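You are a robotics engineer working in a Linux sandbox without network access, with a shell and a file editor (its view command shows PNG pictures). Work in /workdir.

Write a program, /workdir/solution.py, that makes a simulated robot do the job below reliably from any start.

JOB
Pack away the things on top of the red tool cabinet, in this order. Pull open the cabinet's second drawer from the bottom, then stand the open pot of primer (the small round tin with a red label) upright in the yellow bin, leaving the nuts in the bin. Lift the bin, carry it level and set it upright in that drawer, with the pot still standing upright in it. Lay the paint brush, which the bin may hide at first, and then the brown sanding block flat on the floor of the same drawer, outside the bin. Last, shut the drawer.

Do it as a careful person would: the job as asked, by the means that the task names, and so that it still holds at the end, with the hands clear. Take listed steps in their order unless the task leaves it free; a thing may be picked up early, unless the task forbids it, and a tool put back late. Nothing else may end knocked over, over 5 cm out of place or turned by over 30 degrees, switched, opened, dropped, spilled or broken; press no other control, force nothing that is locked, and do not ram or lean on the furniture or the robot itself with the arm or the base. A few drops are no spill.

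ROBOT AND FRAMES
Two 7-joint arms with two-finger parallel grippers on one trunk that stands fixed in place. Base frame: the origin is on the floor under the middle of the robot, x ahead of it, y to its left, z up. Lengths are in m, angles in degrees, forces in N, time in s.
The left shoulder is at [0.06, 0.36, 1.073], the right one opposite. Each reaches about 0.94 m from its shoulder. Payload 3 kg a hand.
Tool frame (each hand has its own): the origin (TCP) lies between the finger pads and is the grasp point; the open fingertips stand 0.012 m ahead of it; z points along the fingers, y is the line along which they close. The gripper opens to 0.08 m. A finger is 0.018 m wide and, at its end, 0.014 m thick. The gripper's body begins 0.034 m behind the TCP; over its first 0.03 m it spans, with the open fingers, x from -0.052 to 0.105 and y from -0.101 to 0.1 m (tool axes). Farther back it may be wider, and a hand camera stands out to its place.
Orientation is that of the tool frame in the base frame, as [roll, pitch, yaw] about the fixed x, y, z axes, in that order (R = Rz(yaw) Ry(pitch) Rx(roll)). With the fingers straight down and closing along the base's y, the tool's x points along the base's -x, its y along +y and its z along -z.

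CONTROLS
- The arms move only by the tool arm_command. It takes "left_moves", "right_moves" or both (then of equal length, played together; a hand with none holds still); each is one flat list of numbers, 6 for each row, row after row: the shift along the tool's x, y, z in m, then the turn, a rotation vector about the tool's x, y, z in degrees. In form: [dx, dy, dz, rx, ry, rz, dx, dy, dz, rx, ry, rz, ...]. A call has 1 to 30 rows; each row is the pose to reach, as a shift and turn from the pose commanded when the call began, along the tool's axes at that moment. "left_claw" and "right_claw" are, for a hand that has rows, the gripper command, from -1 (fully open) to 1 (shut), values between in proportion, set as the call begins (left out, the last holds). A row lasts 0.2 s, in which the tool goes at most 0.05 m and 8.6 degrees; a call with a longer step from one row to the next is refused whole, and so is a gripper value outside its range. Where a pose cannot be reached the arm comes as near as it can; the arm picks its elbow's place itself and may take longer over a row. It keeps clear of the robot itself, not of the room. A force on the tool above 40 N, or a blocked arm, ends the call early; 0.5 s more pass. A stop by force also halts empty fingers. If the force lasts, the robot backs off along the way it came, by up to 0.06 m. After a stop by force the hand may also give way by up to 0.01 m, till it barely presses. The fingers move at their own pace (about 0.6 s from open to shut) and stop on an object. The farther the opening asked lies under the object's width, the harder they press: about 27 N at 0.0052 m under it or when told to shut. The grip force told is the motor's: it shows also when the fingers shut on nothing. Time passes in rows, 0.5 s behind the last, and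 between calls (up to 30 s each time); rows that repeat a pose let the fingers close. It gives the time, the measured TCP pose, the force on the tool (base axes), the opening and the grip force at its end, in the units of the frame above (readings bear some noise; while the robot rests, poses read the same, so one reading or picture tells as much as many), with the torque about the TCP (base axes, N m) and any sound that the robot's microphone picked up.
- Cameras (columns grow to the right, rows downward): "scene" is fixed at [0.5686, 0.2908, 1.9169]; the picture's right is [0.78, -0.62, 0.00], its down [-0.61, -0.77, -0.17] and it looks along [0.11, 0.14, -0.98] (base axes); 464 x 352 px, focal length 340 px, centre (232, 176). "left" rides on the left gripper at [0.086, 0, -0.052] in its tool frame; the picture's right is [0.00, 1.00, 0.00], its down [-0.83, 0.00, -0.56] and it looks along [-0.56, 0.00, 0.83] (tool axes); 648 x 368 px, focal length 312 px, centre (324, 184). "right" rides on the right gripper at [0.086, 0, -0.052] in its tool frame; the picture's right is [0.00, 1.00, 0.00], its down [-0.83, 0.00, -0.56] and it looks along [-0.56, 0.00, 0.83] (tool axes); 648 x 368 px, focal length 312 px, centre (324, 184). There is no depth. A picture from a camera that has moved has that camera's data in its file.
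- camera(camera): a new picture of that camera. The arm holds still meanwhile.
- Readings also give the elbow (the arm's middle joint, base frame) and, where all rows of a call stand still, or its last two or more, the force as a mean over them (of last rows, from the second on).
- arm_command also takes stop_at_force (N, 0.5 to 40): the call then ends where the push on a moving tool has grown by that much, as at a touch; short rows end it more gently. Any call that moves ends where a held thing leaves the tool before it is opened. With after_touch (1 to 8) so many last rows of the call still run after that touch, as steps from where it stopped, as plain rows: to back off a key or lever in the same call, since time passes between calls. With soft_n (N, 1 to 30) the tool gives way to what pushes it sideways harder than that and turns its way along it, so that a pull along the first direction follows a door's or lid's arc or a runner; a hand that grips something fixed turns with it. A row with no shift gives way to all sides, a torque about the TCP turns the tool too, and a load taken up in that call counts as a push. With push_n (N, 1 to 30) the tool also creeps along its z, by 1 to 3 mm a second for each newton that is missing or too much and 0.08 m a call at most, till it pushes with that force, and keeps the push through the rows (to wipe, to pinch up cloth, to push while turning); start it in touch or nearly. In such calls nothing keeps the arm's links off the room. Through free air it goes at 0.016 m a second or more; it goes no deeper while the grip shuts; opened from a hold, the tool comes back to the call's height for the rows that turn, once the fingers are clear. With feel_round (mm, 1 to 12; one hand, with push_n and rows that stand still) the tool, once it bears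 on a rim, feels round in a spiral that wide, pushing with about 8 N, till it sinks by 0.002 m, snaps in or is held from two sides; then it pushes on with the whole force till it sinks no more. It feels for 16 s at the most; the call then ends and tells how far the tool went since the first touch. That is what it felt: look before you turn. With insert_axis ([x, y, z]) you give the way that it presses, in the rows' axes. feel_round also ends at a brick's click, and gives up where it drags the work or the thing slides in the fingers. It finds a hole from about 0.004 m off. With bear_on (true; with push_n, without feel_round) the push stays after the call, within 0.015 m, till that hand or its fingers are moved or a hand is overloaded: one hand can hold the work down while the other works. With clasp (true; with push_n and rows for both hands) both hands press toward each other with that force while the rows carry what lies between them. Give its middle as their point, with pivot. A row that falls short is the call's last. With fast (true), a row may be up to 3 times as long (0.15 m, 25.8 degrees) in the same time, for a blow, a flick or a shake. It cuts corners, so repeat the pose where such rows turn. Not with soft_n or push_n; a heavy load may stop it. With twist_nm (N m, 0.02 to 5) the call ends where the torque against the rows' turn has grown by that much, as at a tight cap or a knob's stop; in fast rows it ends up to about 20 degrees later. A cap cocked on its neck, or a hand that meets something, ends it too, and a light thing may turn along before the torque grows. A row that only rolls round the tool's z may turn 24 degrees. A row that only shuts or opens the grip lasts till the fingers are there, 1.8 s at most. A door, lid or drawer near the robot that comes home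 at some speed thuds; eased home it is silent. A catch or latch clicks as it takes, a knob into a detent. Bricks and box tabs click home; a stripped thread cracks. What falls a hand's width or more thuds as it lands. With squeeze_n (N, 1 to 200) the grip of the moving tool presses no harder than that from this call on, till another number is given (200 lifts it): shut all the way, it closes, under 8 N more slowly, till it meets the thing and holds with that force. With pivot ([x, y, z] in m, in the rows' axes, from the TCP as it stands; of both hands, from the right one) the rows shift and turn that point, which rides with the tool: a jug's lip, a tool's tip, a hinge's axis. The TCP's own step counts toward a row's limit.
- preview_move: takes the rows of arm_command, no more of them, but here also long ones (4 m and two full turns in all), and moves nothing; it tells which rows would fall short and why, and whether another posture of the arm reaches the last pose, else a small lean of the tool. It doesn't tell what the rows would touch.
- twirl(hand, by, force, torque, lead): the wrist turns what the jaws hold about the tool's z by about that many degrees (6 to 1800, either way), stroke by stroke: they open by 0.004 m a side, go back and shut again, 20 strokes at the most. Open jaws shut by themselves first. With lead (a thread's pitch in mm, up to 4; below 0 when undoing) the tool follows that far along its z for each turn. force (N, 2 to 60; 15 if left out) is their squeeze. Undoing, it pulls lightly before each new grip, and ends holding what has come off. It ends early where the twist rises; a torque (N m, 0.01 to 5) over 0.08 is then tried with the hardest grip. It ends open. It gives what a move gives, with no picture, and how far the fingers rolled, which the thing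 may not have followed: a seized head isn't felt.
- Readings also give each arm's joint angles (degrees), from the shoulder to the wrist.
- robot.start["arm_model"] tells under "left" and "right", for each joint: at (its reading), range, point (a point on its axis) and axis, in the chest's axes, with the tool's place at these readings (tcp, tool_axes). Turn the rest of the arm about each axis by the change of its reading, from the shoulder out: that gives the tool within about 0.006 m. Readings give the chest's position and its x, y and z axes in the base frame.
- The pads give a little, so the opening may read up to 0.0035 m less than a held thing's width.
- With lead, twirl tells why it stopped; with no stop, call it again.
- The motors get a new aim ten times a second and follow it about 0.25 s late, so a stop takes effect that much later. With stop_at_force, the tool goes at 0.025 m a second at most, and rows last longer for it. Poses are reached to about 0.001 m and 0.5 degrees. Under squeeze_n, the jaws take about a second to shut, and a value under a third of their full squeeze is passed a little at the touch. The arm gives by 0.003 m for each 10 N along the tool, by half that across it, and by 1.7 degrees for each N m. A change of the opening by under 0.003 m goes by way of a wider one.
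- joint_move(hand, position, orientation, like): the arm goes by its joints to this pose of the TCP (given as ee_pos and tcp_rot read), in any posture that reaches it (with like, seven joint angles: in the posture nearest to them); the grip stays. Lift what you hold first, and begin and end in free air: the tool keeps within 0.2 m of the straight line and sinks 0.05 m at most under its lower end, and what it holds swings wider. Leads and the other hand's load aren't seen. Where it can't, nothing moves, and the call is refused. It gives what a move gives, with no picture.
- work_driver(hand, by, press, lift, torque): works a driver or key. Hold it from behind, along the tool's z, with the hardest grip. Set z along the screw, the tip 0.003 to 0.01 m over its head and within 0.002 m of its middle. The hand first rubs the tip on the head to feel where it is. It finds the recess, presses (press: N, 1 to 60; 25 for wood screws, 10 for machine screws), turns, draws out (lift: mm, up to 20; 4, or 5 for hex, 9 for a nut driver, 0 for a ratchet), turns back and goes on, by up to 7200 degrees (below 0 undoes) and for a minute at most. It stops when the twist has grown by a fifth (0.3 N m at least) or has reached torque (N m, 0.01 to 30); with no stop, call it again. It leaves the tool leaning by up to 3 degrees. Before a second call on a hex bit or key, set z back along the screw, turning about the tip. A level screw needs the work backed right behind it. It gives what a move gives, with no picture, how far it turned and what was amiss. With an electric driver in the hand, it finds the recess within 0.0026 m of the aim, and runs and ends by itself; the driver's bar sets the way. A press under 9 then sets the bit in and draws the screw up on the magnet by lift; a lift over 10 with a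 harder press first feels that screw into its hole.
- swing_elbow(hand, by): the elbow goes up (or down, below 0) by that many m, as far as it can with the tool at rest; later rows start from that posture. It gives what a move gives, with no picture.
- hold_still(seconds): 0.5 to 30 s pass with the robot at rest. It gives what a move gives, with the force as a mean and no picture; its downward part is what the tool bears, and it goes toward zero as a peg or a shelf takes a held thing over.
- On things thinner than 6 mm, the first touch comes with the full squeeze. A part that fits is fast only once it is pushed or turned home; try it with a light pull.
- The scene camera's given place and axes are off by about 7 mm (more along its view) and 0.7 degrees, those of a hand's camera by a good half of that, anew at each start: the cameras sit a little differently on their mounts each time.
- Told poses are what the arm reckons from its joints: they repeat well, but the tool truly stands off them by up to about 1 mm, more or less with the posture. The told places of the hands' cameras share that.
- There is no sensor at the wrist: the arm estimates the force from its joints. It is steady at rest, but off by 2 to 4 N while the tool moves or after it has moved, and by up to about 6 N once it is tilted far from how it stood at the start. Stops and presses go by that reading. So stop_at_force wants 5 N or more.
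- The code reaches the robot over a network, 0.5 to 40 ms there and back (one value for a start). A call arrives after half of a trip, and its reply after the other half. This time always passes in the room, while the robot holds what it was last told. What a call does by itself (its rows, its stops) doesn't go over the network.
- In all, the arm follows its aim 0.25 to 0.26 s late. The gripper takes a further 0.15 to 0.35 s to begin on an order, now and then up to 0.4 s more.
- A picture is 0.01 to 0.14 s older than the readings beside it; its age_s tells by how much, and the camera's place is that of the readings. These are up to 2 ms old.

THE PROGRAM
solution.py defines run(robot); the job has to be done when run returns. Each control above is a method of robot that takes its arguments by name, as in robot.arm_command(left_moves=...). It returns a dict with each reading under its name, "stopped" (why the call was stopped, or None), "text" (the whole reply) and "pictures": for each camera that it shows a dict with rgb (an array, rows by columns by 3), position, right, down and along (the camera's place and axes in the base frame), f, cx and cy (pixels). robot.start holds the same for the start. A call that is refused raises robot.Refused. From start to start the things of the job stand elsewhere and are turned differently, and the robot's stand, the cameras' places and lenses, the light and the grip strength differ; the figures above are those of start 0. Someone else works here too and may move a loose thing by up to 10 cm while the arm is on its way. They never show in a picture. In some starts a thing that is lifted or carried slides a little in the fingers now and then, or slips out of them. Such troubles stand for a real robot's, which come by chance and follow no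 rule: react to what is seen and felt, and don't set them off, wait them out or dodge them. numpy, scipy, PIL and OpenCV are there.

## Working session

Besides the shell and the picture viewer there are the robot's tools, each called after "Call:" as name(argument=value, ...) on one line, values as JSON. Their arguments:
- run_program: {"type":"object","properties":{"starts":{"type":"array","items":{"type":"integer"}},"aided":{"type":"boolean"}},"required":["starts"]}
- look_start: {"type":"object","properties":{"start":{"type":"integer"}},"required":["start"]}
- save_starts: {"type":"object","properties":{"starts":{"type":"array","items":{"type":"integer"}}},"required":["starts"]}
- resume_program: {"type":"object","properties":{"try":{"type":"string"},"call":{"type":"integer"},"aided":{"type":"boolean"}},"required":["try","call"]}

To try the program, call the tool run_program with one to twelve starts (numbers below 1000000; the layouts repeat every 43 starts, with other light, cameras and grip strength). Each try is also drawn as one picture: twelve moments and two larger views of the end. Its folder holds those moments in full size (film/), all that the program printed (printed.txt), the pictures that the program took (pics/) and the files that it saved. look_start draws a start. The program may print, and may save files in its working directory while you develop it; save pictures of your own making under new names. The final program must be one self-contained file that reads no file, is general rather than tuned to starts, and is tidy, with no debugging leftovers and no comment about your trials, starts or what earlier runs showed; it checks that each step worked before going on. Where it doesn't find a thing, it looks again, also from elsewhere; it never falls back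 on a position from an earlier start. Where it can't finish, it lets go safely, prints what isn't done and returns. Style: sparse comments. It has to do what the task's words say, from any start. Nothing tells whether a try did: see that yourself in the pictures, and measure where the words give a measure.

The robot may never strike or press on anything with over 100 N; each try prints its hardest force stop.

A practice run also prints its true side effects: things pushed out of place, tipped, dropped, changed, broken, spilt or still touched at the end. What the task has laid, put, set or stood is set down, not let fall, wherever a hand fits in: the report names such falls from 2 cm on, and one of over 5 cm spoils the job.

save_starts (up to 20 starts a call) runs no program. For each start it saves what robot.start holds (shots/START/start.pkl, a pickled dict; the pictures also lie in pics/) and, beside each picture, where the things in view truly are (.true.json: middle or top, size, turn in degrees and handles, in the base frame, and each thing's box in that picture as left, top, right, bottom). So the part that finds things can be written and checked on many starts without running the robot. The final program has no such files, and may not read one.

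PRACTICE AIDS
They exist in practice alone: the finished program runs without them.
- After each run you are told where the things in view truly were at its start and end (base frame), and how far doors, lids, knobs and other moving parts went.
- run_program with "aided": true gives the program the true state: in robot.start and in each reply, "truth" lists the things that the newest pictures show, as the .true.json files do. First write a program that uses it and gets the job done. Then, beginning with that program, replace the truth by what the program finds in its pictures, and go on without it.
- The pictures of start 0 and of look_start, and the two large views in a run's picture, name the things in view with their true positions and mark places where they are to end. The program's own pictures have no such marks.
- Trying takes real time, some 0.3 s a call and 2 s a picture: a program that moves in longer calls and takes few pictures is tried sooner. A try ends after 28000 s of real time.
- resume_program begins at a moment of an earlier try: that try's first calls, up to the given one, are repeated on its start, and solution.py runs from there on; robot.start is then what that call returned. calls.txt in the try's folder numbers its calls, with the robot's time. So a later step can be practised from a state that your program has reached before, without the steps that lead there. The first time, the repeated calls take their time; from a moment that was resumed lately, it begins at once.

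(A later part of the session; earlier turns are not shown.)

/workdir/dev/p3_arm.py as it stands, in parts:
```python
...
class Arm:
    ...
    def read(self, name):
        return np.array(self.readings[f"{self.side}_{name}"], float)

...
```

```bash
cd /workdir && cat dev/mk.sh dev/dbg.py dev/ev.sh dev/fin.py dev/lg.sh dev/ed.py; bash dev/ev.sh 031 150
```

```text
cd /workdir/dev
P="p0_head.py p1_kin.py p2_plan.py p3_arm.py p4_things.py p5_view.py p5_eyes.py p6_job.py p7_run.py"
if [ "$1" = final ]; then cat $P | grep -v '  #D$' > ../solution.py; else cat $P dbg.py > ../solution.py; fi
python -m py_compile ../solution.py && wc -l ../solution.py


import pickle as _pk, time as _tm
_N=[0]; _LOG=[None]; _TR={}; _LAST={}
NAMES={'pot':'primer pot','bin':'nut bin','brush':'paint brush','sanding block':'sanding block'}
def LOG(*a):
    if _LOG[0] is None: _LOG[0]=open('log.txt','w',buffering=1)
    print(*a,file=_LOG[0])
def DBG(arm,control,args,reply):
    if control=='refused': LOG('   REFUSED',arm.side,np.round(args,1),reply); return
    _N[0]+=1
    if control=='joint_move': e='dq %.1f'%np.abs(arm.q-args['like']).max()
    else: e=' '.join(f'{k}={(np.round(v,2) if not k.endswith("moves") else len(v)//6)}' for k,v in args.items()).replace(arm.side+'_','')
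    st=(reply['stopped'] or '').split(';')[0].replace('stopped in ','STOP ').replace('the force on the tool changed by as much as was asked','touch').replace(f' ({arm.side} hand)','')
    LOG(f"  #{_N[0]} {reply['clock']} {arm.side[0]} {control[:5]} {e} p{arm.read('ee_pos').round(3).tolist()} F{arm.read('ft_force').tolist()} T{arm.read('ft_torque').tolist()} w{arm.opening} {arm.read('finger_force')} q{arm.q.round().astype(int).tolist()}",st, *[l for l in reply['text'].split('\n') if 'heard' in l or 'short' in l])
def TRUTH(rep):
    _LAST['seen']=set()
    for t in rep.get('truth') or []:
        if 'top' not in t: _TR[t['name']]=t; _LAST['seen'].add(t['name'])
def TPOSE(th):
    t=_TR[NAMES[th.name]]
    return flat(*t['centre'][:2],t['centre'][2]-th.height/2,t['yaw']-90*(th.name=='bin'))
def SHOT(eyes,cam):
    j=eyes.job; rep=j.robot.camera(camera=cam); _N[0]+=1; TRUTH(rep); _LAST['cam']=cam; pic=rep['pictures'][cam]
    d=dict(pic=pic,cam=cam,truth=dict(_TR),seen=_LAST['seen'],rd={k:v for k,v in j.readings.items() if k not in('pictures','truth')},cab=j.cabinet,belief={t.name:(t.pose,t.error) for t in j.things},out=j.out,corr=eyes.corrections.get(cam))
    _pk.dump(d,open('d%03d_%s.pkl'%(_N[0],cam),'wb'))
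    if cam!='scene' and cam not in eyes.corrections:
        arm=[a for a in j.arms if a.side==cam][0]; LOG('MOUNT',cam,(inv(arm.T)@camera_pose(pic))[:3,3].round(4),arm.mount[:3,3].round(4))
    return pic
def TCAB():
    t=_TR['fifth tool cabinet drawer']; ax=np.array(t['axis']); h=np.array(t['handles'][0])-ax*t['now']
    return flat(h[0],h[1],0,np.round(np.degrees(np.arctan2(-ax[1],-ax[0]))))
def CAB(eyes,tag,sides):
    C=eyes.job.cabinet; e=''
    if 'fifth tool cabinet drawer' in _TR: D=inv(TCAB())@C; e='err %s %.2f'%((D[:2,3]*1000).round(1),yaw_of(D))
    LOG('CAB',tag,C[:2,3].round(3),'%.1f'%yaw_of(C),sides.round(2),e)
def SIGHT(th,found):
    _LAST.setdefault('s',{}).setdefault(th.name,[]).extend('%s%.2f/%.2f%s'%('n' if n=='near' else 'd',s.fit,s.shown,'/%.2f'%s.clear if th.name=='pot' else '') for n,s in found if s.pose is not None)
def CHECK(eyes,view,things,seen):
    out=[]
    for th in things:
        e=''
        if th.pose is None: e='LOST'
        elif NAMES[th.name] in _LAST['seen']:
            D=th.pose-TPOSE(th); a=(wrap((yaw_of(th.pose)-yaw_of(TPOSE(th)))*360/th.period)*th.period/360) if th.period else 0; d=np.linalg.norm(D[:2,3])*1000
            e='%.0fmm %.0fd'%(d,a)+(' WRONG' if d>15 or abs(a)>8 or abs(D[2,3])>.02 else '')+(' TILT%d'%_TR[NAMES[th.name]]['tilt'] if _TR[NAMES[th.name]]['tilt']>3 else '')
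        else: e=str(th.pose[:3,3].round(3).tolist())+'%.0f'%yaw_of(th.pose)
        out.append(f"{th.name[-5:]}{'+' if th in seen else '-'} {' '.join(_LAST.get('s',{}).get(th.name,[]))} {e}")
    _LAST['s']={}
    LOG('SEE #%d'%_N[0],_LAST['cam'][0],' | '.join(out))
def OUT(job,seen):
    LOG('OUT belief %.3f seen %s true %s'%(job.out,None if seen is None else round(seen,3),_TR.get('fifth tool cabinet drawer',{}).get('now')))
def HELD(job,th,plan,tag):
    if not job.robot.start.get('truth'): return
    TRUTH(job.robot.camera(camera=plan.arm.side)); _N[0]+=1; t=_TR.get(NAMES[th.name])
    if t: LOG('HELD',tag,th.name,t['centre'],'tilt',t['tilt'],'slid',((apply(inv(plan.arm.T),t['centre'])-apply(inv(plan.grasp.T),(0,0,th.height/2)))*1000).round(),'w',plan.arm.opening,'pot tilt',_TR.get('primer pot',{}).get('tilt'))
def NOTE(job,thing,plan):
    g=plan.grasp.T; P=inv(job.cabinet)@plan.place
    LOG('PLAN',thing.name,plan.arm.side,'cost %.2f'%plan.cost,'grasp',g[:3,3].round(3),'tilt %.0f'%np.degrees(np.arcsin(g[2,0])),'place',P[:3,3].round(3),'%.0f'%yaw_of(P),tuple(float(v) for v in plan.style),len(plan.path),'cpu %.0f'%_tm.process_time())
_N[0]=1
# usage: ev.sh RUNPREFIX : notable events per try
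for d in /workdir/runs/$1_start*; do echo "== $d $(cut -c1-110 $d/printed.txt | tail -1) clock $(tail -1 $d/calls.txt | cut -d' ' -f2)"; grep -E "passed its limit|WRONG|LOST|SEARCH|FAILED|REPLAN|REFUSED|left the tool|DRAG|^PLAN|blocked|short|^HELD.* w 0.0 |^HELD.*tilt ([7-9]|[1-9][0-9])" $d/log.txt | sed -E 's/ T\[[^]]*\]//; s/ q\[[^]]*\]//; s/^PLAN ([a-z ]*) (left|right) cost ([0-9.]*) .*place \[ *([-0-9.]*) +([-0-9.]*) +([-0-9.]*) *\].*/P \1 \2 \3 \4 \5 \6/' | cut -c1-${2:-170} | awk '/^(P |DRAG)/{printf "%s; ",$0; n=1; next} {if(n)print ""; n=0; print} END{if(n)print ""}'; done
# true state at the last scene picture with the drawer wide open (aided runs)
exec(open('/workdir/dev/lib.py').read())
import glob
for r in sorted(glob.glob('/workdir/runs/%s_start*'%sys.argv[1])):
    ds=[pickle.load(open(f,'rb')) for f in sorted(glob.glob(r+'/d*_scene.pkl'))]
    d=[d for d in ds if d['out']>.3][-1]; T=d['truth']; o=[]
    if not T: continue
    for n in ('primer pot','nut bin','paint brush','sanding block'):
        t=T[n]; o.append('%s %s t%d%s'%(n[-5:].strip(),apply(inv(d['cab']),t['centre']).round(3).tolist(),t['tilt'],'' if n in d['seen'] else '?'))
    tl=[int(x) for x in re.findall(r'HELD \w+ bin .*? tilt (\d+)',open(r+'/log.txt').read())]
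    print(r[14:],*o,'carry tilt',max(tl,default=None))
# usage: lg.sh RUNDIR  : condensed log
grep -E "^(MOUNT|CAB|SEE|OUT|PLAN|HELD|SEARCH|REPLAN|FAILED|DRAG)|REFUSED|STOP|short|heard" $1/log.txt | sed -E 's/ T\[[^]]*\]//; s/ q\[[^]]*\]//' | cut -c1-${2:-200}
def sub(f,a,b):
    s=open('/workdir/dev/'+f).read(); assert s.count(a)==1,(f,a,s.count(a)); open('/workdir/dev/'+f,'w').write(s.replace(a,b))
def cut(f,a,b,new):
    s=open('/workdir/dev/'+f).read(); assert s.count(a)==1,(f,a,s.count(a)); i=s.index(a); j=s.index(b,i) if b else len(s); open('/workdir/dev/'+f,'w').write(s[:i]+new+s[j:])
== /workdir/runs/031_start101 All things are packed away and the drawer is shut. clock 529.0
P bin left 0.61 0.17 0.15 0.96; P pot left 1.55 0.14 -0.06 0.96; P pot left 1.23 0.167 0.15 0.973; P bin left 0.65 -0.164 -0.19 0.366; 
HELD lifted bin [0.582, 0.442, 1.035] tilt 7 slid [ 1.  3. 11.] w 0.0049 pot tilt 7
HELD advance bin [0.589, -0.031, 0.633] tilt 8 slid [-0.  9. 17.] w 0.0071 pot tilt 8
P brush left 1.16 -0.164 0.19 0.366; 
HELD advance brush [0.321, 0.237, 0.581] tilt 9 slid [-2. -0.  7.] w 0.0505 pot tilt 0
HELD advance brush [0.322, 0.236, 0.397] tilt 9 slid [-2. -0.  7.] w 0.0505 pot tilt 0
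P sanding block left 0.80 -0.164 0.05 0.366; 
== /workdir/runs/031_start102 All things are packed away and the drawer is shut. clock 540.8
P pot left 2.25 0.152 0.002 0.973; P bin right 0.69 -0.157 -0.19 0.366; P brush left 1.51 -0.157 0.01 0.366; P sanding block left 1.02 -0.157 0.13 0.366; 
  #221 387.1 l arm_c moves=6 p[0.353, 0.229, 0.42] F[1.2, 0.2, 1.2] w0.0 29.4 STOP row 6: the held thing left the tool heard: thud
HELD advance sanding block [0.353, 0.224, 0.381] tilt 0 slid [-19.  -0.  31.] w 0.0 pot tilt 0
P sanding block left 0.88 -0.157 0.13 0.366; 
== /workdir/runs/031_start104 All things are packed away and the drawer is shut. clock 531.1
SEE #16 r pot- d0.61/0.39/0.04 LOST | bin+ d0.96/0.85 2mm -0d | brush+ d0.99/0.87 4mm -0d | block+ d0.96/0.81 3mm 1d
  #38 63.2 r arm_c moves=4 claw=-0.5 p[0.401, -0.451, 0.542] F[1.7, -2.4, -1.1] w0.0603 0.0  right hand out of reach, approached as far as the arm can
P pot right 1.00 0.148 0.045 0.973; P bin right 0.71 -0.165 -0.19 0.366; DRAG brush; P brush right 1.00 -0.165 0.17 0.366; P sanding block right 1.65 -0.165 0.05 0.366; 
FAILED take
P sanding block right 0.86 -0.165 0.05 0.366; 
== /workdir/runs/031_start87 All things are packed away and the drawer is shut. clock 377.6
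P pot left 2.00 0.152 -0.001 0.973; P bin left 0.64 -0.165 -0.19 0.366; 
HELD lifted bin [0.68, 0.324, 1.035] tilt 7 slid [ 5.  4. 10.] w 0.0052 pot tilt 7
HELD advance bin [0.589, -0.03, 0.633] tilt 8 slid [ 4. 10. 18.] w 0.0073 pot tilt 8
P brush left 1.26 -0.135 0.19 0.366; P sanding block left 0.75 -0.165 0.09 0.366; 
== /workdir/runs/031_start89 All things are packed away and the drawer is shut. clock 505.6
P bin left 0.68 0.14 0.18 0.96; P pot left 0.98 0.136 0.18 0.973; P bin left 0.64 -0.165 -0.19 0.366; P brush left 1.59 -0.225 0.03 0.366; P sanding block left 0.97 -0.105 0.05 0.366; 
  #219 380.1 l arm_c moves=13 p[0.537, 0.548, 1.015] F[-1.3, 0.2, 0.3] w0.0 28.4 STOP row 12: the held thing left the tool
HELD advance sanding block [0.598, 0.647, 0.975] tilt 0 slid [-100.  -59.   41.] w 0.0 pot tilt 0
P sanding block left 0.95 -0.105 0.05 0.366; 
== /workdir/runs/031_start91 All things are packed away and the drawer is shut. clock 488.9
P pot right 1.67 0.14 -0.24 0.96; P pot left 1.10 0.152 -0. 0.973; P bin left 0.62 -0.165 -0.19 0.366; P brush left 1.75 -0.225 0.05 0.366; 
HELD advance brush [0.333, 0.198, 0.393] tilt 8 slid [-3.  0. 10.] w 0.0304 pot tilt 0
P sanding block left 0.79 -0.105 0.07 0.366; 
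== /workdir/runs/031_start93 All things are packed away and the drawer is shut. clock 481.3
P pot left 1.82 0.16 0.019 0.973; P bin left 0.64 -0.165 -0.19 0.366; 
HELD lifted bin [0.722, 0.267, 1.032] tilt 8 slid [-0.  4. 13.] w 0.0055 pot tilt 8
HELD advance bin [0.395, 0.061, 0.631] tilt 9 slid [ 0. 11. 20.] w 0.0078 pot tilt 9
HELD advance bin [0.395, 0.059, 0.449] tilt 7 slid [ 0. 12. 22.] w 0.0082 pot tilt 7
DRAG brush; P brush left 1.11 -0.165 0.17 0.366; P sanding block left 0.84 -0.165 0.05 0.366; 
== /workdir/runs/031_start95 All things are packed away and the drawer is shut. clock 544.3
P pot left 1.08 0.152 0. 0.973; 
  #86 136.9 l arm_c moves=7 p[0.687, 0.01, 1.168] F[0.5, -0.2, 0.9] w0.0 19.1 STOP row 7: the held thing left the tool
HELD advance pot [0.686, 0.005, 0.997] tilt 0 slid [-34.  48. 148.] w 0.0 pot tilt 0
  #89 139.8 l arm_c moves=3 p[0.693, 0.022, 1.217] F[-0.2, 0.0, -0.4] w0.028 0.1  left hand out of reach, approached as far as the arm can: row 3 (row
P pot left 1.08 0.152 0. 0.973; P bin left 0.67 -0.164 -0.19 0.366; 
HELD lifted bin [0.706, 0.25, 1.034] tilt 7 slid [-0.  3. 11.] w 0.005 pot tilt 7
HELD advance bin [0.395, 0.058, 0.633] tilt 7 slid [ 0.  8. 18.] w 0.0068 pot tilt 7
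DRAG brush; P brush left 1.15 -0.164 0.01 0.366; 
SEE #219 s pot+ n0.92/0.46/0.17 15mm 0d WRONG | bin+ n0.79/0.61 4mm 0d | brush+ n0.99/0.72 3mm 0d | block+ n0.98/0.85 4mm -2d
P sanding block left 1.29 -0.164 0.13 0.366; 
SEE #226 s pot+ n0.93/0.46/0.16 15mm 0d WRONG | bin+ n0.78/0.61 4mm 0d | brush+ n0.98/0.71 3mm 0d | block+ n0.98/0.18 4mm -2d
FAILED take
P sanding block left 0.72 -0.164 0.13 0.366; 
SEE #244 s pot+ n0.92/0.47/0.17 15mm 0d WRONG | bin+ n0.78/0.61 4mm 0d | brush+ n0.99/0.70 3mm 0d | block- n0.96/0.03 3mm 0d
SEE #256 s pot+ n0.92/0.45/0.17 15mm 0d WRONG | bin+ n0.79/0.62 4mm 0d | brush+ n0.99/0.69 3mm 0d
SEE #257 l pot-  15mm 0d WRONG | bin- n1.00/0.10 4mm 0d | brush+ n0.98/0.55 1mm 0d
SEE #274 s pot+ n0.93/0.45/0.17 15mm 0d WRONG | bin+ n0.79/0.62 4mm 0d | brush+ n0.99/0.71 1mm 0d | block+ n0.98/0.79 1mm 0d
SEE #275 s pot+ n0.93/0.46/0.17 15mm 0d WRONG | bin+ n0.79/0.61 4mm 0d | brush+ n0.99/0.69 1mm 0d | block+ n0.98/0.80 1mm 0d
== /workdir/runs/031_start96 All things are packed away and the drawer is shut. clock 610.8
SEE #20 l pot- d0.90/0.69/0.09 LOST | bin+ d0.95/0.89 2mm 0d | brush+ d0.98/0.87 4mm 0d | block+ d0.99/0.93 4mm -1d
P pot right 1.15 0.11 -0.24 0.96; P pot left 1.13 0.158 -0.037 0.973; P bin left 0.72 -0.164 -0.19 0.366; DRAG brush; P brush left 1.07 -0.164 0.01 0.366; P sanding block left 0.78 -0.164 0.13 0.366; 
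== /workdir/runs/031_start97 All things are packed away and the drawer is shut. clock 489.0
P pot right 1.09 0.149 -0. 0.973; P bin left 0.65 -0.165 -0.19 0.366; P brush right 1.46 -0.165 0.01 0.366; 
  #161 269.4 r arm_c moves=7 p[0.362, -0.044, 0.612] F[0.9, -2.7, 0.1] w0.0 23.9 STOP row 7: the held thing left the tool heard: thud
HELD advance brush [0.413, -0.089, 0.374] tilt 179 slid [-63. -44. 224.] w 0.0 pot tilt 0
P sanding block left 0.87 -0.165 0.15 0.366; 
FAILED take
SEE #190 s pot+ n0.91/0.49/0.19 3mm 0d | bin+ n0.82/0.65 5mm 0d | brush+ n0.99/0.77 10mm 1d TILT179 | block- n0.83/0.51 d0.83/0.51 LOST
SEARCH sanding block
P sanding block left 0.74 -0.165 0.15 0.366; 
== /workdir/runs/031_start98 All things are packed away and the drawer is shut. clock 479.4
P pot right 1.03 0.153 0.001 0.973; P bin left 0.68 -0.164 -0.19 0.366; DRAG brush; P brush left 0.90 -0.164 0.19 0.366; P sanding block left 0.86 -0.164 0.07 0.366; 
== /workdir/runs/031_start99 All things are packed away and the drawer is shut. clock 422.9
P pot left 1.38 0.148 0. 0.973; P bin left 0.68 -0.164 -0.19 0.366; P brush left 0.98 -0.164 0.01 0.366; P sanding block left 1.20 -0.164 0.15 0.366; 
```

```bash
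cd /workdir && for s in 95 97 104; do echo "=== $s"; grep -n -B14 -A8 "FAILED take" runs/031_start$s/log.txt | sed -E 's/ T\[[^]]*\]//; s/ q\[[^]]*\]//' | cut -c1-210; done
```

```text
=== 95
224-PLAN sanding block left cost 1.29 grasp [0.    0.    0.028] tilt -12 place [-0.164  0.13   0.366] 180 (0.04, 0.02, 0.0, 0.0) 42 cpu 98
225-  #220 374.4 l arm_c moves=4 claw=-1.0 p[0.243, 0.36, 1.2] F[2.6, -2.0, 1.0] w0.0794 0.0 
226-  #221 376.0 l joint dq 1.4 p[0.33, 0.375, 1.218] F[2.7, -1.3, 0.5] w0.0794 0.1 
227-  #222 377.6 l joint dq 2.5 p[0.44, 0.377, 1.191] F[5.6, -1.2, -0.9] w0.0794 0.1 
228-  #223 379.2 l joint dq 8.6 p[0.546, 0.38, 1.134] F[2.5, -1.0, 1.9] w0.0794 0.1 
229-  #224 380.8 l joint dq 2.6 p[0.634, 0.41, 1.092] F[2.7, -2.8, 1.4] w0.0794 0.1 
230-  #225 383.1 l joint dq 2.8 p[0.694, 0.514, 1.076] F[1.2, -0.7, 1.8] w0.0794 0.2 
231-SEE #226 s pot+ n0.93/0.46/0.16 15mm 0d WRONG | bin+ n0.78/0.61 4mm 0d | brush+ n0.98/0.71 3mm 0d | block+ n0.98/0.18 4mm -2d
232-SEE #227 l block+ n1.00/0.97 2mm 1d
233-  #228 387.3 l arm_c moves=2 stop_at_force=8 p[0.688, 0.514, 1.046] F[3.1, 0.2, 0.1] w0.0794 0.1 
234-  #229 390.0 l arm_c moves=4 stop_at_force=8 p[0.679, 0.517, 1.004] F[1.2, 0.9, 1.5] w0.0794 0.1 STOP row 4: touch
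235-  #230 390.7 l arm_c moves=1 p[0.68, 0.516, 1.005] F[1.1, 0.1, 1.0] w0.0794 0.0 
236-  #231 392.0 l arm_c moves=4 claw=-1.0 p[0.68, 0.516, 1.005] F[0.0, -0.1, 0.8] w0.0794 0.1 
237-  #232 393.1 l arm_c moves=3 p[0.691, 0.511, 1.063] F[1.3, 1.8, 2.8] w0.0794 0.1 
238:FAILED take
239-  #233 394.7 l joint dq 2.2 p[0.63, 0.419, 1.083] F[2.4, -1.6, 2.0] w0.0794 0.0 
240-  #234 396.3 l joint dq 2.1 p[0.542, 0.391, 1.13] F[2.9, -2.0, 1.2] w0.0794 0.1 
241-  #235 397.9 l joint dq 2.1 p[0.438, 0.384, 1.189] F[3.8, -1.7, 0.1] w0.0794 0.0 
242-  #236 399.4 l joint dq 1.2 p[0.329, 0.378, 1.216] F[6.2, -0.3, 1.3] w0.0794 0.0 
243-  #237 401.0 l joint dq 0.2 p[0.243, 0.36, 1.2] F[2.3, 0.3, 2.4] w0.0794 0.1 
244-SEE #238 s pot+ n0.93/0.44/0.17 15mm 0d | bin+ n0.78/0.61 4mm 0d | brush+ n0.98/0.68 3mm 0d | block+ n0.99/0.86 3mm 0d
245-PLAN sanding block left cost 0.72 grasp [0.    0.    0.017] tilt 12 place [-0.164  0.13   0.366] 180 (0.04, 0.02, 0.0, 0.0) 43 cpu 111
246-  #239 414.0 l arm_c moves=4 claw=-1.0 p[0.243, 0.36, 1.2] F[-0.2, -0.6, 1.2] w0.0794 0.1 
=== 97
174-PLAN sanding block left cost 0.87 grasp [0.    0.    0.026] tilt -0 place [-0.165  0.15   0.366] 180 (0.04, 0.02, 0.0, 0.0) 45 cpu 60
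175-  #172 298.4 l arm_c moves=4 claw=-1.0 p[0.236, 0.313, 1.199] F[-0.4, -2.1, -1.6] w0.08 0.1 
176-  #173 299.8 l joint dq 0.3 p[0.335, 0.288, 1.266] F[-1.1, -0.1, -0.6] w0.08 0.0 
177-  #174 301.2 l joint dq 0.7 p[0.462, 0.267, 1.287] F[-1.7, 0.6, -0.6] w0.08 0.0 
178-  #175 302.6 l joint dq 1.5 p[0.594, 0.242, 1.259] F[-1.1, 1.7, -0.8] w0.08 0.0 
179-  #176 304.0 l joint dq 3.0 p[0.709, 0.207, 1.187] F[-1.2, -0.2, -1.1] w0.08 0.1 
180-  #177 305.4 l joint dq 2.8 p[0.788, 0.155, 1.076] F[-0.4, 0.9, 0.0] w0.08 0.0 
181-SEE #178 s pot+ n0.90/0.49/0.20 3mm 0d | bin+ n0.81/0.64 5mm 0d | brush+ n0.99/0.77 10mm -0d TILT179 | block- n0.98/0.11 4mm 0d
182-SEE #179 l block+ n1.00/0.97 1mm 0d
183-  #180 308.7 l arm_c moves=2 stop_at_force=8 p[0.786, 0.159, 1.053] F[-0.8, 1.8, -0.6] w0.08 0.1 
184-  #181 311.8 l arm_c moves=4 stop_at_force=8 p[0.787, 0.158, 1.002] F[-0.1, -0.4, 1.4] w0.08 0.0 STOP row 4: touch
185-  #182 312.6 l arm_c moves=1 p[0.787, 0.158, 1.003] F[-0.5, -0.1, 0.3] w0.08 0.0 
186-  #183 313.9 l arm_c moves=4 claw=-1.0 p[0.787, 0.158, 1.003] F[-0.4, -0.1, 0.7] w0.08 0.0 
187-  #184 315.2 l arm_c moves=4 p[0.786, 0.158, 1.063] F[-0.8, 0.5, -0.8] w0.08 0.1 
188:FAILED take
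189-  #185 316.8 l joint dq 1.1 p[0.705, 0.203, 1.177] F[-0.6, 0.5, -0.9] w0.08 0.0 
190-  #186 318.3 l joint dq 2.9 p[0.59, 0.237, 1.252] F[-1.5, -0.9, 0.0] w0.08 0.0 
191-  #187 319.9 l joint dq 0.7 p[0.459, 0.263, 1.282] F[-1.3, 1.0, -0.4] w0.08 0.1 
192-  #188 321.4 l joint dq 0.6 p[0.334, 0.288, 1.262] F[-0.8, -2.1, 0.3] w0.08 0.0 
193-  #189 322.8 l joint dq 0.5 p[0.237, 0.313, 1.199] F[-1.3, -0.6, -0.4] w0.08 0.0 
194-SEE #190 s pot+ n0.91/0.49/0.19 3mm 0d | bin+ n0.82/0.65 5mm 0d | brush+ n0.99/0.77 10mm 1d TILT179 | block- n0.83/0.51 d0.83/0.51 LOST
195-SEARCH sanding block
196-  #191 325.8 r joint dq 0.4 p[0.345, -0.343, 1.29] F[-0.1, 0.3, -1.1] w0.0752 0.1 
=== 104
218-SEE #215 s pot+ n0.93/0.46/0.17 4mm 0d | bin+ n0.80/0.62 5mm 0d | brush+ n0.99/0.78 2mm 0d | block+ n0.98/0.87 8mm -0d
219-PLAN sanding block right cost 1.65 grasp [0.    0.    0.028] tilt 12 place [-0.165  0.05   0.366] -90 (0.04, 0.02, 0.0, 0.0) 43 cpu 76
220-  #216 360.4 r arm_c moves=4 claw=-1.0 p[0.243, -0.36, 1.199] F[-1.2, 0.2, 0.5] w0.0801 0.2 
221-  #217 362.7 r joint dq 1.0 p[0.371, -0.321, 1.229] F[-2.1, -0.5, 2.3] w0.0801 0.1 
222-  #218 364.3 r joint dq 0.9 p[0.505, -0.201, 1.184] F[-0.8, -1.8, 0.7] w0.0801 0.1 
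223-  #219 365.9 r joint dq 2.1 p[0.59, -0.051, 1.113] F[-1.6, -1.3, 0.7] w0.0801 0.1 
224-  #220 367.4 r joint dq 1.3 p[0.665, 0.043, 1.076] F[-1.7, -0.9, 0.7] w0.0801 0.1 
225-SEE #221 s pot+ n0.90/0.50/0.16 5mm 0d | bin+ n0.74/0.58 5mm 0d | brush-  2mm 0d | block+ n0.92/0.31 8mm -0d
226-SEE #222 r block+ n1.00/0.97 3mm -0d
227-  #223 371.5 r arm_c moves=2 stop_at_force=8 p[0.67, 0.038, 1.046] F[0.3, 0.0, 1.0] w0.0801 0.1 
228-  #224 374.3 r arm_c moves=3 stop_at_force=8 p[0.681, 0.036, 1.0] F[0.1, -0.3, 2.3] w0.0801 0.1 STOP row 3: touch
229-  #225 375.1 r arm_c moves=1 p[0.68, 0.035, 1.001] F[0.0, 0.0, 1.3] w0.0801 0.1 
230-  #226 376.4 r arm_c moves=4 claw=-1.0 p[0.68, 0.035, 1.001] F[0.5, -0.5, 2.0] w0.0801 0.1 
231-  #227 377.5 r arm_c moves=3 p[0.668, 0.038, 1.06] F[0.2, -1.6, -0.9] w0.0801 0.0 
232:FAILED take
233-  #228 379.1 r joint dq 1.9 p[0.61, -0.038, 1.093] F[-1.0, 0.0, 0.9] w0.0801 0.1 
234-  #229 380.4 r joint dq 1.2 p[0.549, -0.153, 1.15] F[-0.2, -1.6, 2.2] w0.0801 0.2 
235-  #230 381.8 r joint dq 0.3 p[0.458, -0.264, 1.207] F[-0.3, -1.3, 1.4] w0.0801 0.0 
236-  #231 383.4 r joint dq 0.2 p[0.343, -0.338, 1.227] F[-0.7, -0.1, 1.2] w0.0801 0.1 
237-  #232 384.9 r joint dq 0.2 p[0.243, -0.36, 1.199] F[0.2, -0.1, -0.2] w0.0801 0.0 
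238-SEE #233 s pot+ n0.95/0.46/0.16 4mm 0d | bin+ n0.80/0.61 5mm 0d | brush+ n0.99/0.78 2mm 0d | block+ n0.99/0.88 2mm -1d
239-PLAN sanding block right cost 0.86 grasp [0.    0.    0.017] tilt 12 place [-0.165  0.05   0.366] -90 (0.04, 0.02, 0.0, 0.0) 43 cpu 85
240-  #234 393.7 r arm_c moves=4 claw=-1.0 p[0.243, -0.36, 1.199] F[-0.2, 0.2, 0.2] w0.0801 0.0 
```

```bash
cd /workdir && cat dev/p5_eyes.py
```

```text
# ---------------------------------------------------------------- finding things

Area = namedtuple("Area", "T half ground", defaults=[DARK])
Sighting = namedtuple("Sighting", "pose fit shown clear")


def rim_marks(count=40):
    """Points along the middle of the cabinet's rim, and the outward direction at each."""
    t = np.linspace(-.94, .94, count)
    points = [(.2607 + s * .2255, .335 * k, RIM) for s in (-1, 1) for k in t]
    points += [(.26 + .225 * k, s * .335, RIM) for s in (-1, 1) for k in t]
    return np.array(points), np.repeat([(-1, 0, 0), (1, 0, 0), (0, -1, 0), (0, 1, 0)], count, 0)


def guess_cabinet(view):
    """The cabinet's pose, by sliding the rim over a map of the picture at the rim's height."""
    cell, (points, outward) = .006, rim_marks()
    xs, ys = np.arange(-.2, 1.7, cell), np.arange(-1.3, 1.3, cell)
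    grid = corners(xs, ys, [RIM]).reshape(len(xs), len(ys), 3)
    red = cv2.dilate(pick(np.minimum(view.redness, .5), view.pixels(grid)), np.ones((2, 2)))
    dark = pick(np.float32(view.colours == DARK), view.pixels(grid))
    found = []
    for yaw in np.arange(-90, 90, 1.5):
        score = 0
        for image, width, weight in ((red, 0, 1), (red, -.02, -1), (dark, -.025, .15)):
            kernel = np.zeros((151, 151), np.float32)
            cells = apply(turn("z", yaw), points - (.26, 0, 0) + width * outward)[:, :2] / cell
            kernel[tuple(cells.round().astype(int).T + 75)] = weight / len(cells)
            score = score + cv2.filter2D(image, -1, kernel, borderType=cv2.BORDER_CONSTANT)
        best = np.unravel_index(score.argmax(), score.shape)
        found.append((score[best], *grid[best][:2], yaw))
    _, x, y, yaw = max(found)
    if (x, y) @ turn("z", yaw)[:2, 0] < 0:
        yaw += 180
    return flat(x, y, 0, yaw) @ shift(x=-.26)


def fit_rim(view, C, camera_doubt, cabinet_doubt, pivot=np.eye(4)):
    """Moves camera and cabinet, each as far as it is in doubt (m, degrees), till the rim fits the picture.

    Gives the camera's change, the cabinet's pose and the share of each of the four sides that was seen."""
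    told, (points, outward) = view.T, rim_marks()
    doubts = np.concatenate([np.repeat(camera_doubt, 3), np.repeat(cabinet_doubt, (2, 1))])
    noise = np.linalg.norm(apply(C, (.26, 0, RIM)) - view.eye) / view.f
    band = np.repeat([-.5, 1, -.5], 20) / 20

    def place(x):
        change = pivot @ nudge(x[:6]) @ inv(pivot)
        view.place(told @ change)
        return change, C @ flat(.26 + x[6], x[7], 0, x[8]) @ shift(x=-.26)

    def misses(x):
        back = inv(place(x)[1])
        return ((apply(back, view.lift(pixels, RIM)) - points) * outward).sum(1)

    x = np.zeros(9)
    for reach in (.06, .03, .02):
        offsets = np.arange(-reach, reach, .0005)[:, None]
        cabinet = place(x)[1]
        across = view.pixels(apply(cabinet, points[:, None] + offsets * outward[:, None]))
        ridge = cv2.filter2D(pick(view.redness, across), -1, band[None])[:, 30:-30]
        pixels = across[np.arange(len(points)), ridge.argmax(1) + 30]
        seen = (ridge.max(1) > .12) & (pick(np.ones_like(view.light), across)[:, 26:-26].min(1) > (reach < .03) - .01)
        for scale in (6, 1):
            x = least_squares(lambda x: np.concatenate([np.arcsinh(misses(x)[seen] / noise / scale), x / doubts]),
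                              x, x_scale=doubts).x
    seen &= np.abs(misses(x)) < 2 * noise
    return *place(x), seen.reshape(4, -1).mean(1)


def drawer_out(view, C):
    """How far the drawer stands out, by its bright handle, red front and dark inside; None if they don't show."""
    outs = np.arange(.06, .39, .001)
    marks = corners(-outs, np.linspace(-.27, .27, 28), [.559]).reshape(len(outs), -1, 3)

    def share(colour, x):
        return pick(np.float32(view.colours == colour), view.pixels(apply(C, marks + (x, 0, 0))))

    shown = view.shows(apply(C, marks)) & view.shows(apply(C, marks + (.065, 0, 0)))
    match = share(PALE, .012) * share(RED, .037) * share(DARK, .065)
    match *= (2 + share(PALE, .025) - share(PALE, .033)) / 3
    match = np.convolve((match * shown).sum(1) / np.maximum(shown.sum(1), 8), np.hanning(7) / 3, "same")
    return outs[match.argmax()] if match.max() > .35 else None


def polish_pot(view, T, window):
    """Moves a pot so that its bright rim lies on the one in the picture. Gives how clear that is, and the pose."""
    blue, known = np.log(view.rgb[..., 2] + 15), np.float32(window)
    distance = np.linalg.norm(T[:3, 3] - view.eye)
    width = max(.0025, 1.8 * distance / view.f)
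    rings = [ring(.0505 + d, Pot.height, 60) + T[:3, 3] for d in (0, width, -width)]

    def ridge(offsets):
        rim, outer, inner = (view.pixels(points + offsets[..., None, :]) for points in rings)
        steps = [np.clip(pick(blue, rim) - pick(blue, other), -.15, .3) for other in (outer, inner)]
        return ((steps[0] + .6 * steps[1]) * (pick(known, outer) > .99)).mean(-1)

    offsets = np.arange(-.033, .034, .0015)
    offsets = corners(offsets, offsets, (-.003, 0, .003) if distance < .4 else [0])
    offset = offsets[np.argmax(ridge(offsets) - 2 * np.linalg.norm(offsets, axis=1))]
    clear, offset = climb(ridge, offset, (.001, .001, .001 * (distance < .4)), 2)
    return clear, shift(*offset[:2]) @ T


def first_guesses(view, thing, area, evidence):
    """Poses that put the thing on the largest patches of its colour."""
    middle = np.vstack(thing.looks[0][0]).mean(0)
    level = area.T[2, 3] + middle[2]
    density = view.f / max(.1, (level - view.eye[2]) / min(view.T[2, 2], -.5))
    thick = cv2.morphologyEx(np.uint8(evidence > .5), cv2.MORPH_OPEN, np.ones((max(2, int(.4 * thing.half[1] * density)),) * 2))
    _, _, stats, centres = cv2.connectedComponentsWithStats(thick)
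    for i in np.argsort(-stats[1:, 4])[:4] + 1:
        if stats[i, 4] > .1 * np.prod(thing.half) * density ** 2:
            p = view.lift(centres[i], level)
            yield [(*(p - apply(turn("z", yaw), middle))[:2], yaw) for yaw in range(0, thing.period or 1, 15)]


def evidence_for(view, thing, area):
    """The pixels that can show the thing in an area, and for each of its looks what each pixel says."""
    window, colours = view.window(area, thing.height), view.colours
    if isinstance(thing, Pot):
        glare = (colours == PALE) | (colours == DARK) & (area.ground != DARK)
        colours = np.where(glare, np.where(view.window(area, .002), PALE, UNSURE), colours)
    return window, [np.float32([*weights, min(weights[RED], 0), 0])[colours] * window for _, weights in thing.looks]


def sight(view, thing, area, guess=None):
    """The best match of a thing that stands in an area. One that is turned like the guess is preferred."""
    window, evidence = evidence_for(view, thing, area)
    back, limit = inv(area.T), np.add(area.half, .015 - thing.half[1])

    def at(x):
        return flat(*apply(area.T, (*np.clip(apply(back, (*x[:2], 0))[:2], -limit, limit), 0)), x[2])

    def score(x):
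        T = at(x)
        total = sum(view.total(image, parts, T) for image, (parts, _) in zip(evidence, thing.looks))
        if guess is not None and abs(wrap(x[2] - yaw_of(guess))) < 45:
            total *= 1 + .04 * np.sum((T[:3, 3] - view.eye) ** 2)
        return total - 1e3 * np.hypot(*T[:2, 3] - x[:2])

    steps = np.array([.016, .016, 8 if thing.period else 0])
    matches = [climb(score, x, steps, 3) for turned in first_guesses(view, thing, area, evidence[0])
               for x in sorted(turned, key=score)[-4:]]
    matches = [climb(score, x, steps / 6, 3) for _, x in sorted(matches, key=lambda m: m[0])[-2:]]
    guesses = [] if guess is None else [(*guess[:2, 3], yaw_of(guess))]
    matches += [climb(score, x, steps / 3, 4) for x in guesses]
    if matches and isinstance(thing, Bin):
        matches.append(climb(score, max(matches, key=lambda m: m[0])[1] + (0, 0, 180), steps / 2, 5))
    best, x = max(matches, key=lambda m: m[0], default=(0, None))
    if best <= 0:
        return Sighting(None, 0, 0, 0)
    clear, T = 1, at(x)
    if isinstance(thing, Pot):
        clear, T = max((polish_pot(view, at(x), window) for x in [x] + guesses), key=lambda m: m[0])
    parts, whole = thing.looks[0][0], view.stencil(thing.outline(), T)
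    halo = 2 * int(.012 * view.f / np.linalg.norm(T[:3, 3] - view.eye)) + 3
    inside = view.stencil(parts, T)
    around = cv2.dilate(whole, np.ones((halo, halo))) - cv2.dilate(whole, np.ones((3, 3)))
    good, bad, stray = ((evidence[0] * mask).clip(0).sum() for mask in (inside, -1.0 * inside, around))
    return Sighting(T, good / (good + bad + stray + 1), good / view.area_of(parts, T), clear)


def plausible(thing, sighting, expected):
    """Whether a match is the thing. More is asked of one that lies where the thing was not expected."""
    least = (thing.least_fit, .18, .085) if expected else (thing.least_fit + .14, .4, .12)
    return np.greater(sighting[1:], least).all()


def absent(view, thing, area):
    """Whether the picture plainly shows that a thing is not where it was."""
    parts = thing.looks[0][0]
    against = np.float32(evidence_for(view, thing, area)[1][0] < 0)
    return view.total(against, parts, thing.pose) > .5 * view.area_of(parts, thing.pose)


class Eyes:
    """Keeps what a job knows of the room in step with the pictures."""

    def __init__(self, job):
        self.job = job
        self.corrections = {"scene": np.eye(4)}
        for arm in job.arms:
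            self.corrections[arm.side] = hand_correction(self.picture(arm.side), arm.T, arm.opening)

    def picture(self, camera):
        return SHOT(self, camera)  #D
        return self.job.robot.camera(camera=camera)["pictures"][camera]

    def view(self, camera):
        view = View(self.picture(camera), self.corrections[camera])
        for arm in self.job.arms:
            body = moved(arm.T, finger_balls(arm.opening)) if arm.side == camera else arm.body()
            view.hide(body=body + (0, 0, 0, .003 if arm.side == camera else .012))
        return view

    def find_cabinet(self):
        """A first, rough place of the cabinet from the scene camera. Tells whether it was found."""
        view = self.view("scene")
        _, self.job.cabinet, sides = fit_rim(view, guess_cabinet(view), (.007, .7), (.05, 5))
        CAB(self, "find", sides)  #D
        return np.sort(sides)[1] > .15

    def measure_cabinet(self, arm):
        """Its exact place from a hand camera above it. Tells whether enough of its rim was seen."""
        view = self.view(arm.side)
        change, C, sides = fit_rim(view, self.job.cabinet, (.0007, .3), (.03, 3), pose(inv(arm.mount)[:3, 3]))
        if min(sides[:2].max(), sides[2:].max()) < .4 or gap(C, self.job.cabinet)[0] > .05:
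            CAB(self, "measure FAILED", sides)  #D
            return False
        self.job.cabinet = C
        CAB(self, "measure", sides)  #D
        self.corrections[arm.side] = self.corrections[arm.side] @ change
        self.update(view, self.job.things)
        return True

    def align_scene(self):
        change, _, sides = fit_rim(self.view("scene"), self.job.cabinet, (.007, .7), (.0005, .05))
        if np.sort(sides)[1] > .15:
            self.corrections["scene"] = self.corrections["scene"] @ change

    def areas(self, thing):
        job = self.job
        areas = {"top": Area(job.cabinet @ shift(.26, 0, MAT), (.216, .326))}
        if job.out > .15:
            areas["drawer"] = Area(job.cabinet @ shift((DRAWER_FRONT + .06 - job.out) / 2, 0, DRAWER_FLOOR),
                                   ((job.out + .06 - DRAWER_FRONT) / 2, .285))
        if thing is job.pot and job.bin.pose is not None:
            areas["bin"] = Area(job.bin.pose @ shift(z=NUTS), (.11, .068), YELLOW)
        return areas

    def discover(self, view, thing):
        """The best plain sighting of a thing wherever it may stand, or None."""
        found = [(name == "bin", sight(view, thing, area)) for name, area in self.areas(thing).items()]
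        SIGHT(thing, found)  #D
        found = [(inside, s.fit * s.shown ** .3, s) for inside, s in found if plausible(thing, s, expected=False)]
        return max(found, key=lambda f: f[:2])[2] if found else None

    def recognise(self, view, thing):
        """A sighting of a thing at or near its last place, or None. Forgets that place if it is plainly empty."""
        area = self.areas(thing).get(self.job.place_of(thing))
        if area is None:
            return None
        sighting = sight(view, thing, area, thing.pose)
        SIGHT(thing, [("near", sighting)])  #D
        if sighting.pose is not None:
            way = gap(sighting.pose, thing.pose)[0]
            if way < .14 and plausible(thing, sighting, expected=way < .03):
                return sighting
        if absent(view, thing, area):
            self.job.put(thing, None)
        return None

    def follow(self, view, thing):
        """Moves a thing to where the view shows it. Tells whether it was seen."""
        sighting = None if thing.pose is None else self.recognise(view, thing)
        if thing.pose is None:
            sighting = self.discover(view, thing)
        if sighting is None:
            return False
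        T, before = sighting.pose, thing.pose
        error = .005 * np.linalg.norm(T[:3, 3] - view.eye) / sighting.shown ** 2
        if before is not None:
            spin = wrap((yaw_of(T) - yaw_of(before)) * 360 / thing.period) * thing.period / 360 if thing.period else 0
            T = flat(*T[:3, 3], yaw_of(before) + spin)
            if error > 1.5 * thing.error and gap(T, before)[0] + np.radians(abs(spin)) * thing.half[0] < 2.5 * error:
                return True
        self.job.put(thing, T, error)
        return True

    def update(self, view, things):
        """Follows some things in a view. Gives those that were seen."""
        job, seen = self.job, []
        fixed = furniture(job.cabinet, job.out)
        view.hide(fixed[:1] + fixed[6:12] + STAND)
        rim = view.stencil([corners(*spans, (MAT, RIM)) for spans in (
            ((.02, .046), (-.35, .35)), ((.475, .5), (-.35, .35)),
            ((.02, .5), (-.35, -.324)), ((.02, .5), (.324, .35)))], job.cabinet)
        view.colours = np.where(rim & (view.colours == RED), CABINET, view.colours)
        for thing in (job.bin, job.pot, job.block, job.brush):
            if thing in things and self.follow(view, thing):
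                seen.append(thing)
            if thing is job.bin and thing.pose is not None:
                view.hide(thing.boxes())
            if thing is job.pot and thing.pose is not None:
                view.cover(thing, thing.pose)
        CHECK(self, view, things, seen)  #D
        return seen

    def survey(self, camera="scene"):
        return self.update(self.view(camera), self.job.things)

    def drawer(self):
        """How far the scene camera sees the drawer stand out; None if it doesn't."""
        view, fixed = self.view("scene"), furniture(self.job.cabinet, 0)
        view.hide(fixed[:1] + fixed[6:8] + STAND)
        return drawer_out(view, self.job.cabinet)

    def inspect(self, arm, thing):
        """Measures a thing anew from close by. Tells whether it was seen."""
        thing.error = np.inf
        return thing in self.update(self.view(arm.side), [thing])

    def look_past(self, camera, held, things):
        view = self.view(camera)
        view.cover(held, held.pose)
        return self.update(view, things)
```

```bash
cd /workdir && cat dev/lib.py | head -30; cat > dev/q1.py <<'E'
exec(open('/workdir/dev/lib.py').read())
import glob
for r,ns in (('031_start95',(226,227,238)),('031_start97',(178,179,190)),('031_start104',(221,222,233))):
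    for n in ns:
        f=glob.glob('/workdir/runs/%s/d%03d_*.pkl'%(r,n))[0]; d=pickle.load(open(f,'rb')); t=d['truth']['sanding block']
        print(r,n,d['cam'],t['centre'],t['yaw'],t['tilt'],t.get('size'), 'seen' if 'sanding block' in d['seen'] else '-')
E
python dev/q1.py
```

```text
import sys,os; sys.path.insert(0,'/workdir/dev'); os.environ['OMP_NUM_THREADS']='1'; os.environ['OPENBLAS_NUM_THREADS']='1'
import util,data,pickle,time,re
_src=''.join(open('/workdir/dev/'+f).read() for f in 'p0_head.py p1_kin.py p2_plan.py p3_arm.py p4_things.py p5_view.py p5_eyes.py'.split() if os.path.exists('/workdir/dev/'+f))
open('/tmp/lib_src.py','w').write(_src); exec(compile(_src,'/tmp/lib_src.py','exec'))
cv2.setNumThreads(1)
def toolof(st,h): return pose(st[h+'_ee_pos'],Rotation.from_euler('xyz',st[h+'_tcp_rot'],degrees=True).as_matrix())
M0=pose((.0861,0,-.0518),np.transpose([(0,1,0),unit((-.8266,0,-.5628)),unit((-.5628,0,.8266))]))
def corr(s,h):
    st=util.start(s); p=st['pictures'][h]
    return hand_correction(p,camera_pose(p)@inv(M0),st[h+'_grip_width'])
def tpose(T,th):
    t=T[data.NAMES[th.name]]; return flat(*t['centre'][:2],t['centre'][2]-th.height/2,t['yaw']-90*(th.name=='bin'))
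def sno(f): return int(re.search(r'start(\d+)',f).group(1))
031_start95 226 scene [0.676, 0.519, 0.975] -22.0 0 [0.11, 0.062, 0.03] seen
031_start95 227 left [0.676, 0.519, 0.975] -22.0 0 [0.11, 0.062, 0.03] seen
031_start95 238 scene [0.698, 0.47, 0.975] -24.0 0 [0.11, 0.062, 0.03] seen
031_start97 178 scene [0.786, 0.159, 0.975] 113.0 0 [0.11, 0.062, 0.03] seen
031_start97 179 left [0.786, 0.159, 0.975] 113.0 0 [0.11, 0.062, 0.03] seen
031_start97 190 scene [0.733, 0.112, 0.975] 115.0 0 [0.11, 0.062, 0.03] seen
031_start104 221 scene [0.681, 0.032, 0.975] -12.0 0 [0.11, 0.062, 0.03] seen
031_start104 222 right [0.681, 0.032, 0.975] -12.0 0 [0.11, 0.062, 0.03] seen
031_start104 233 scene [0.724, -0.053, 0.975] -15.0 0 [0.11, 0.062, 0.03] seen
```

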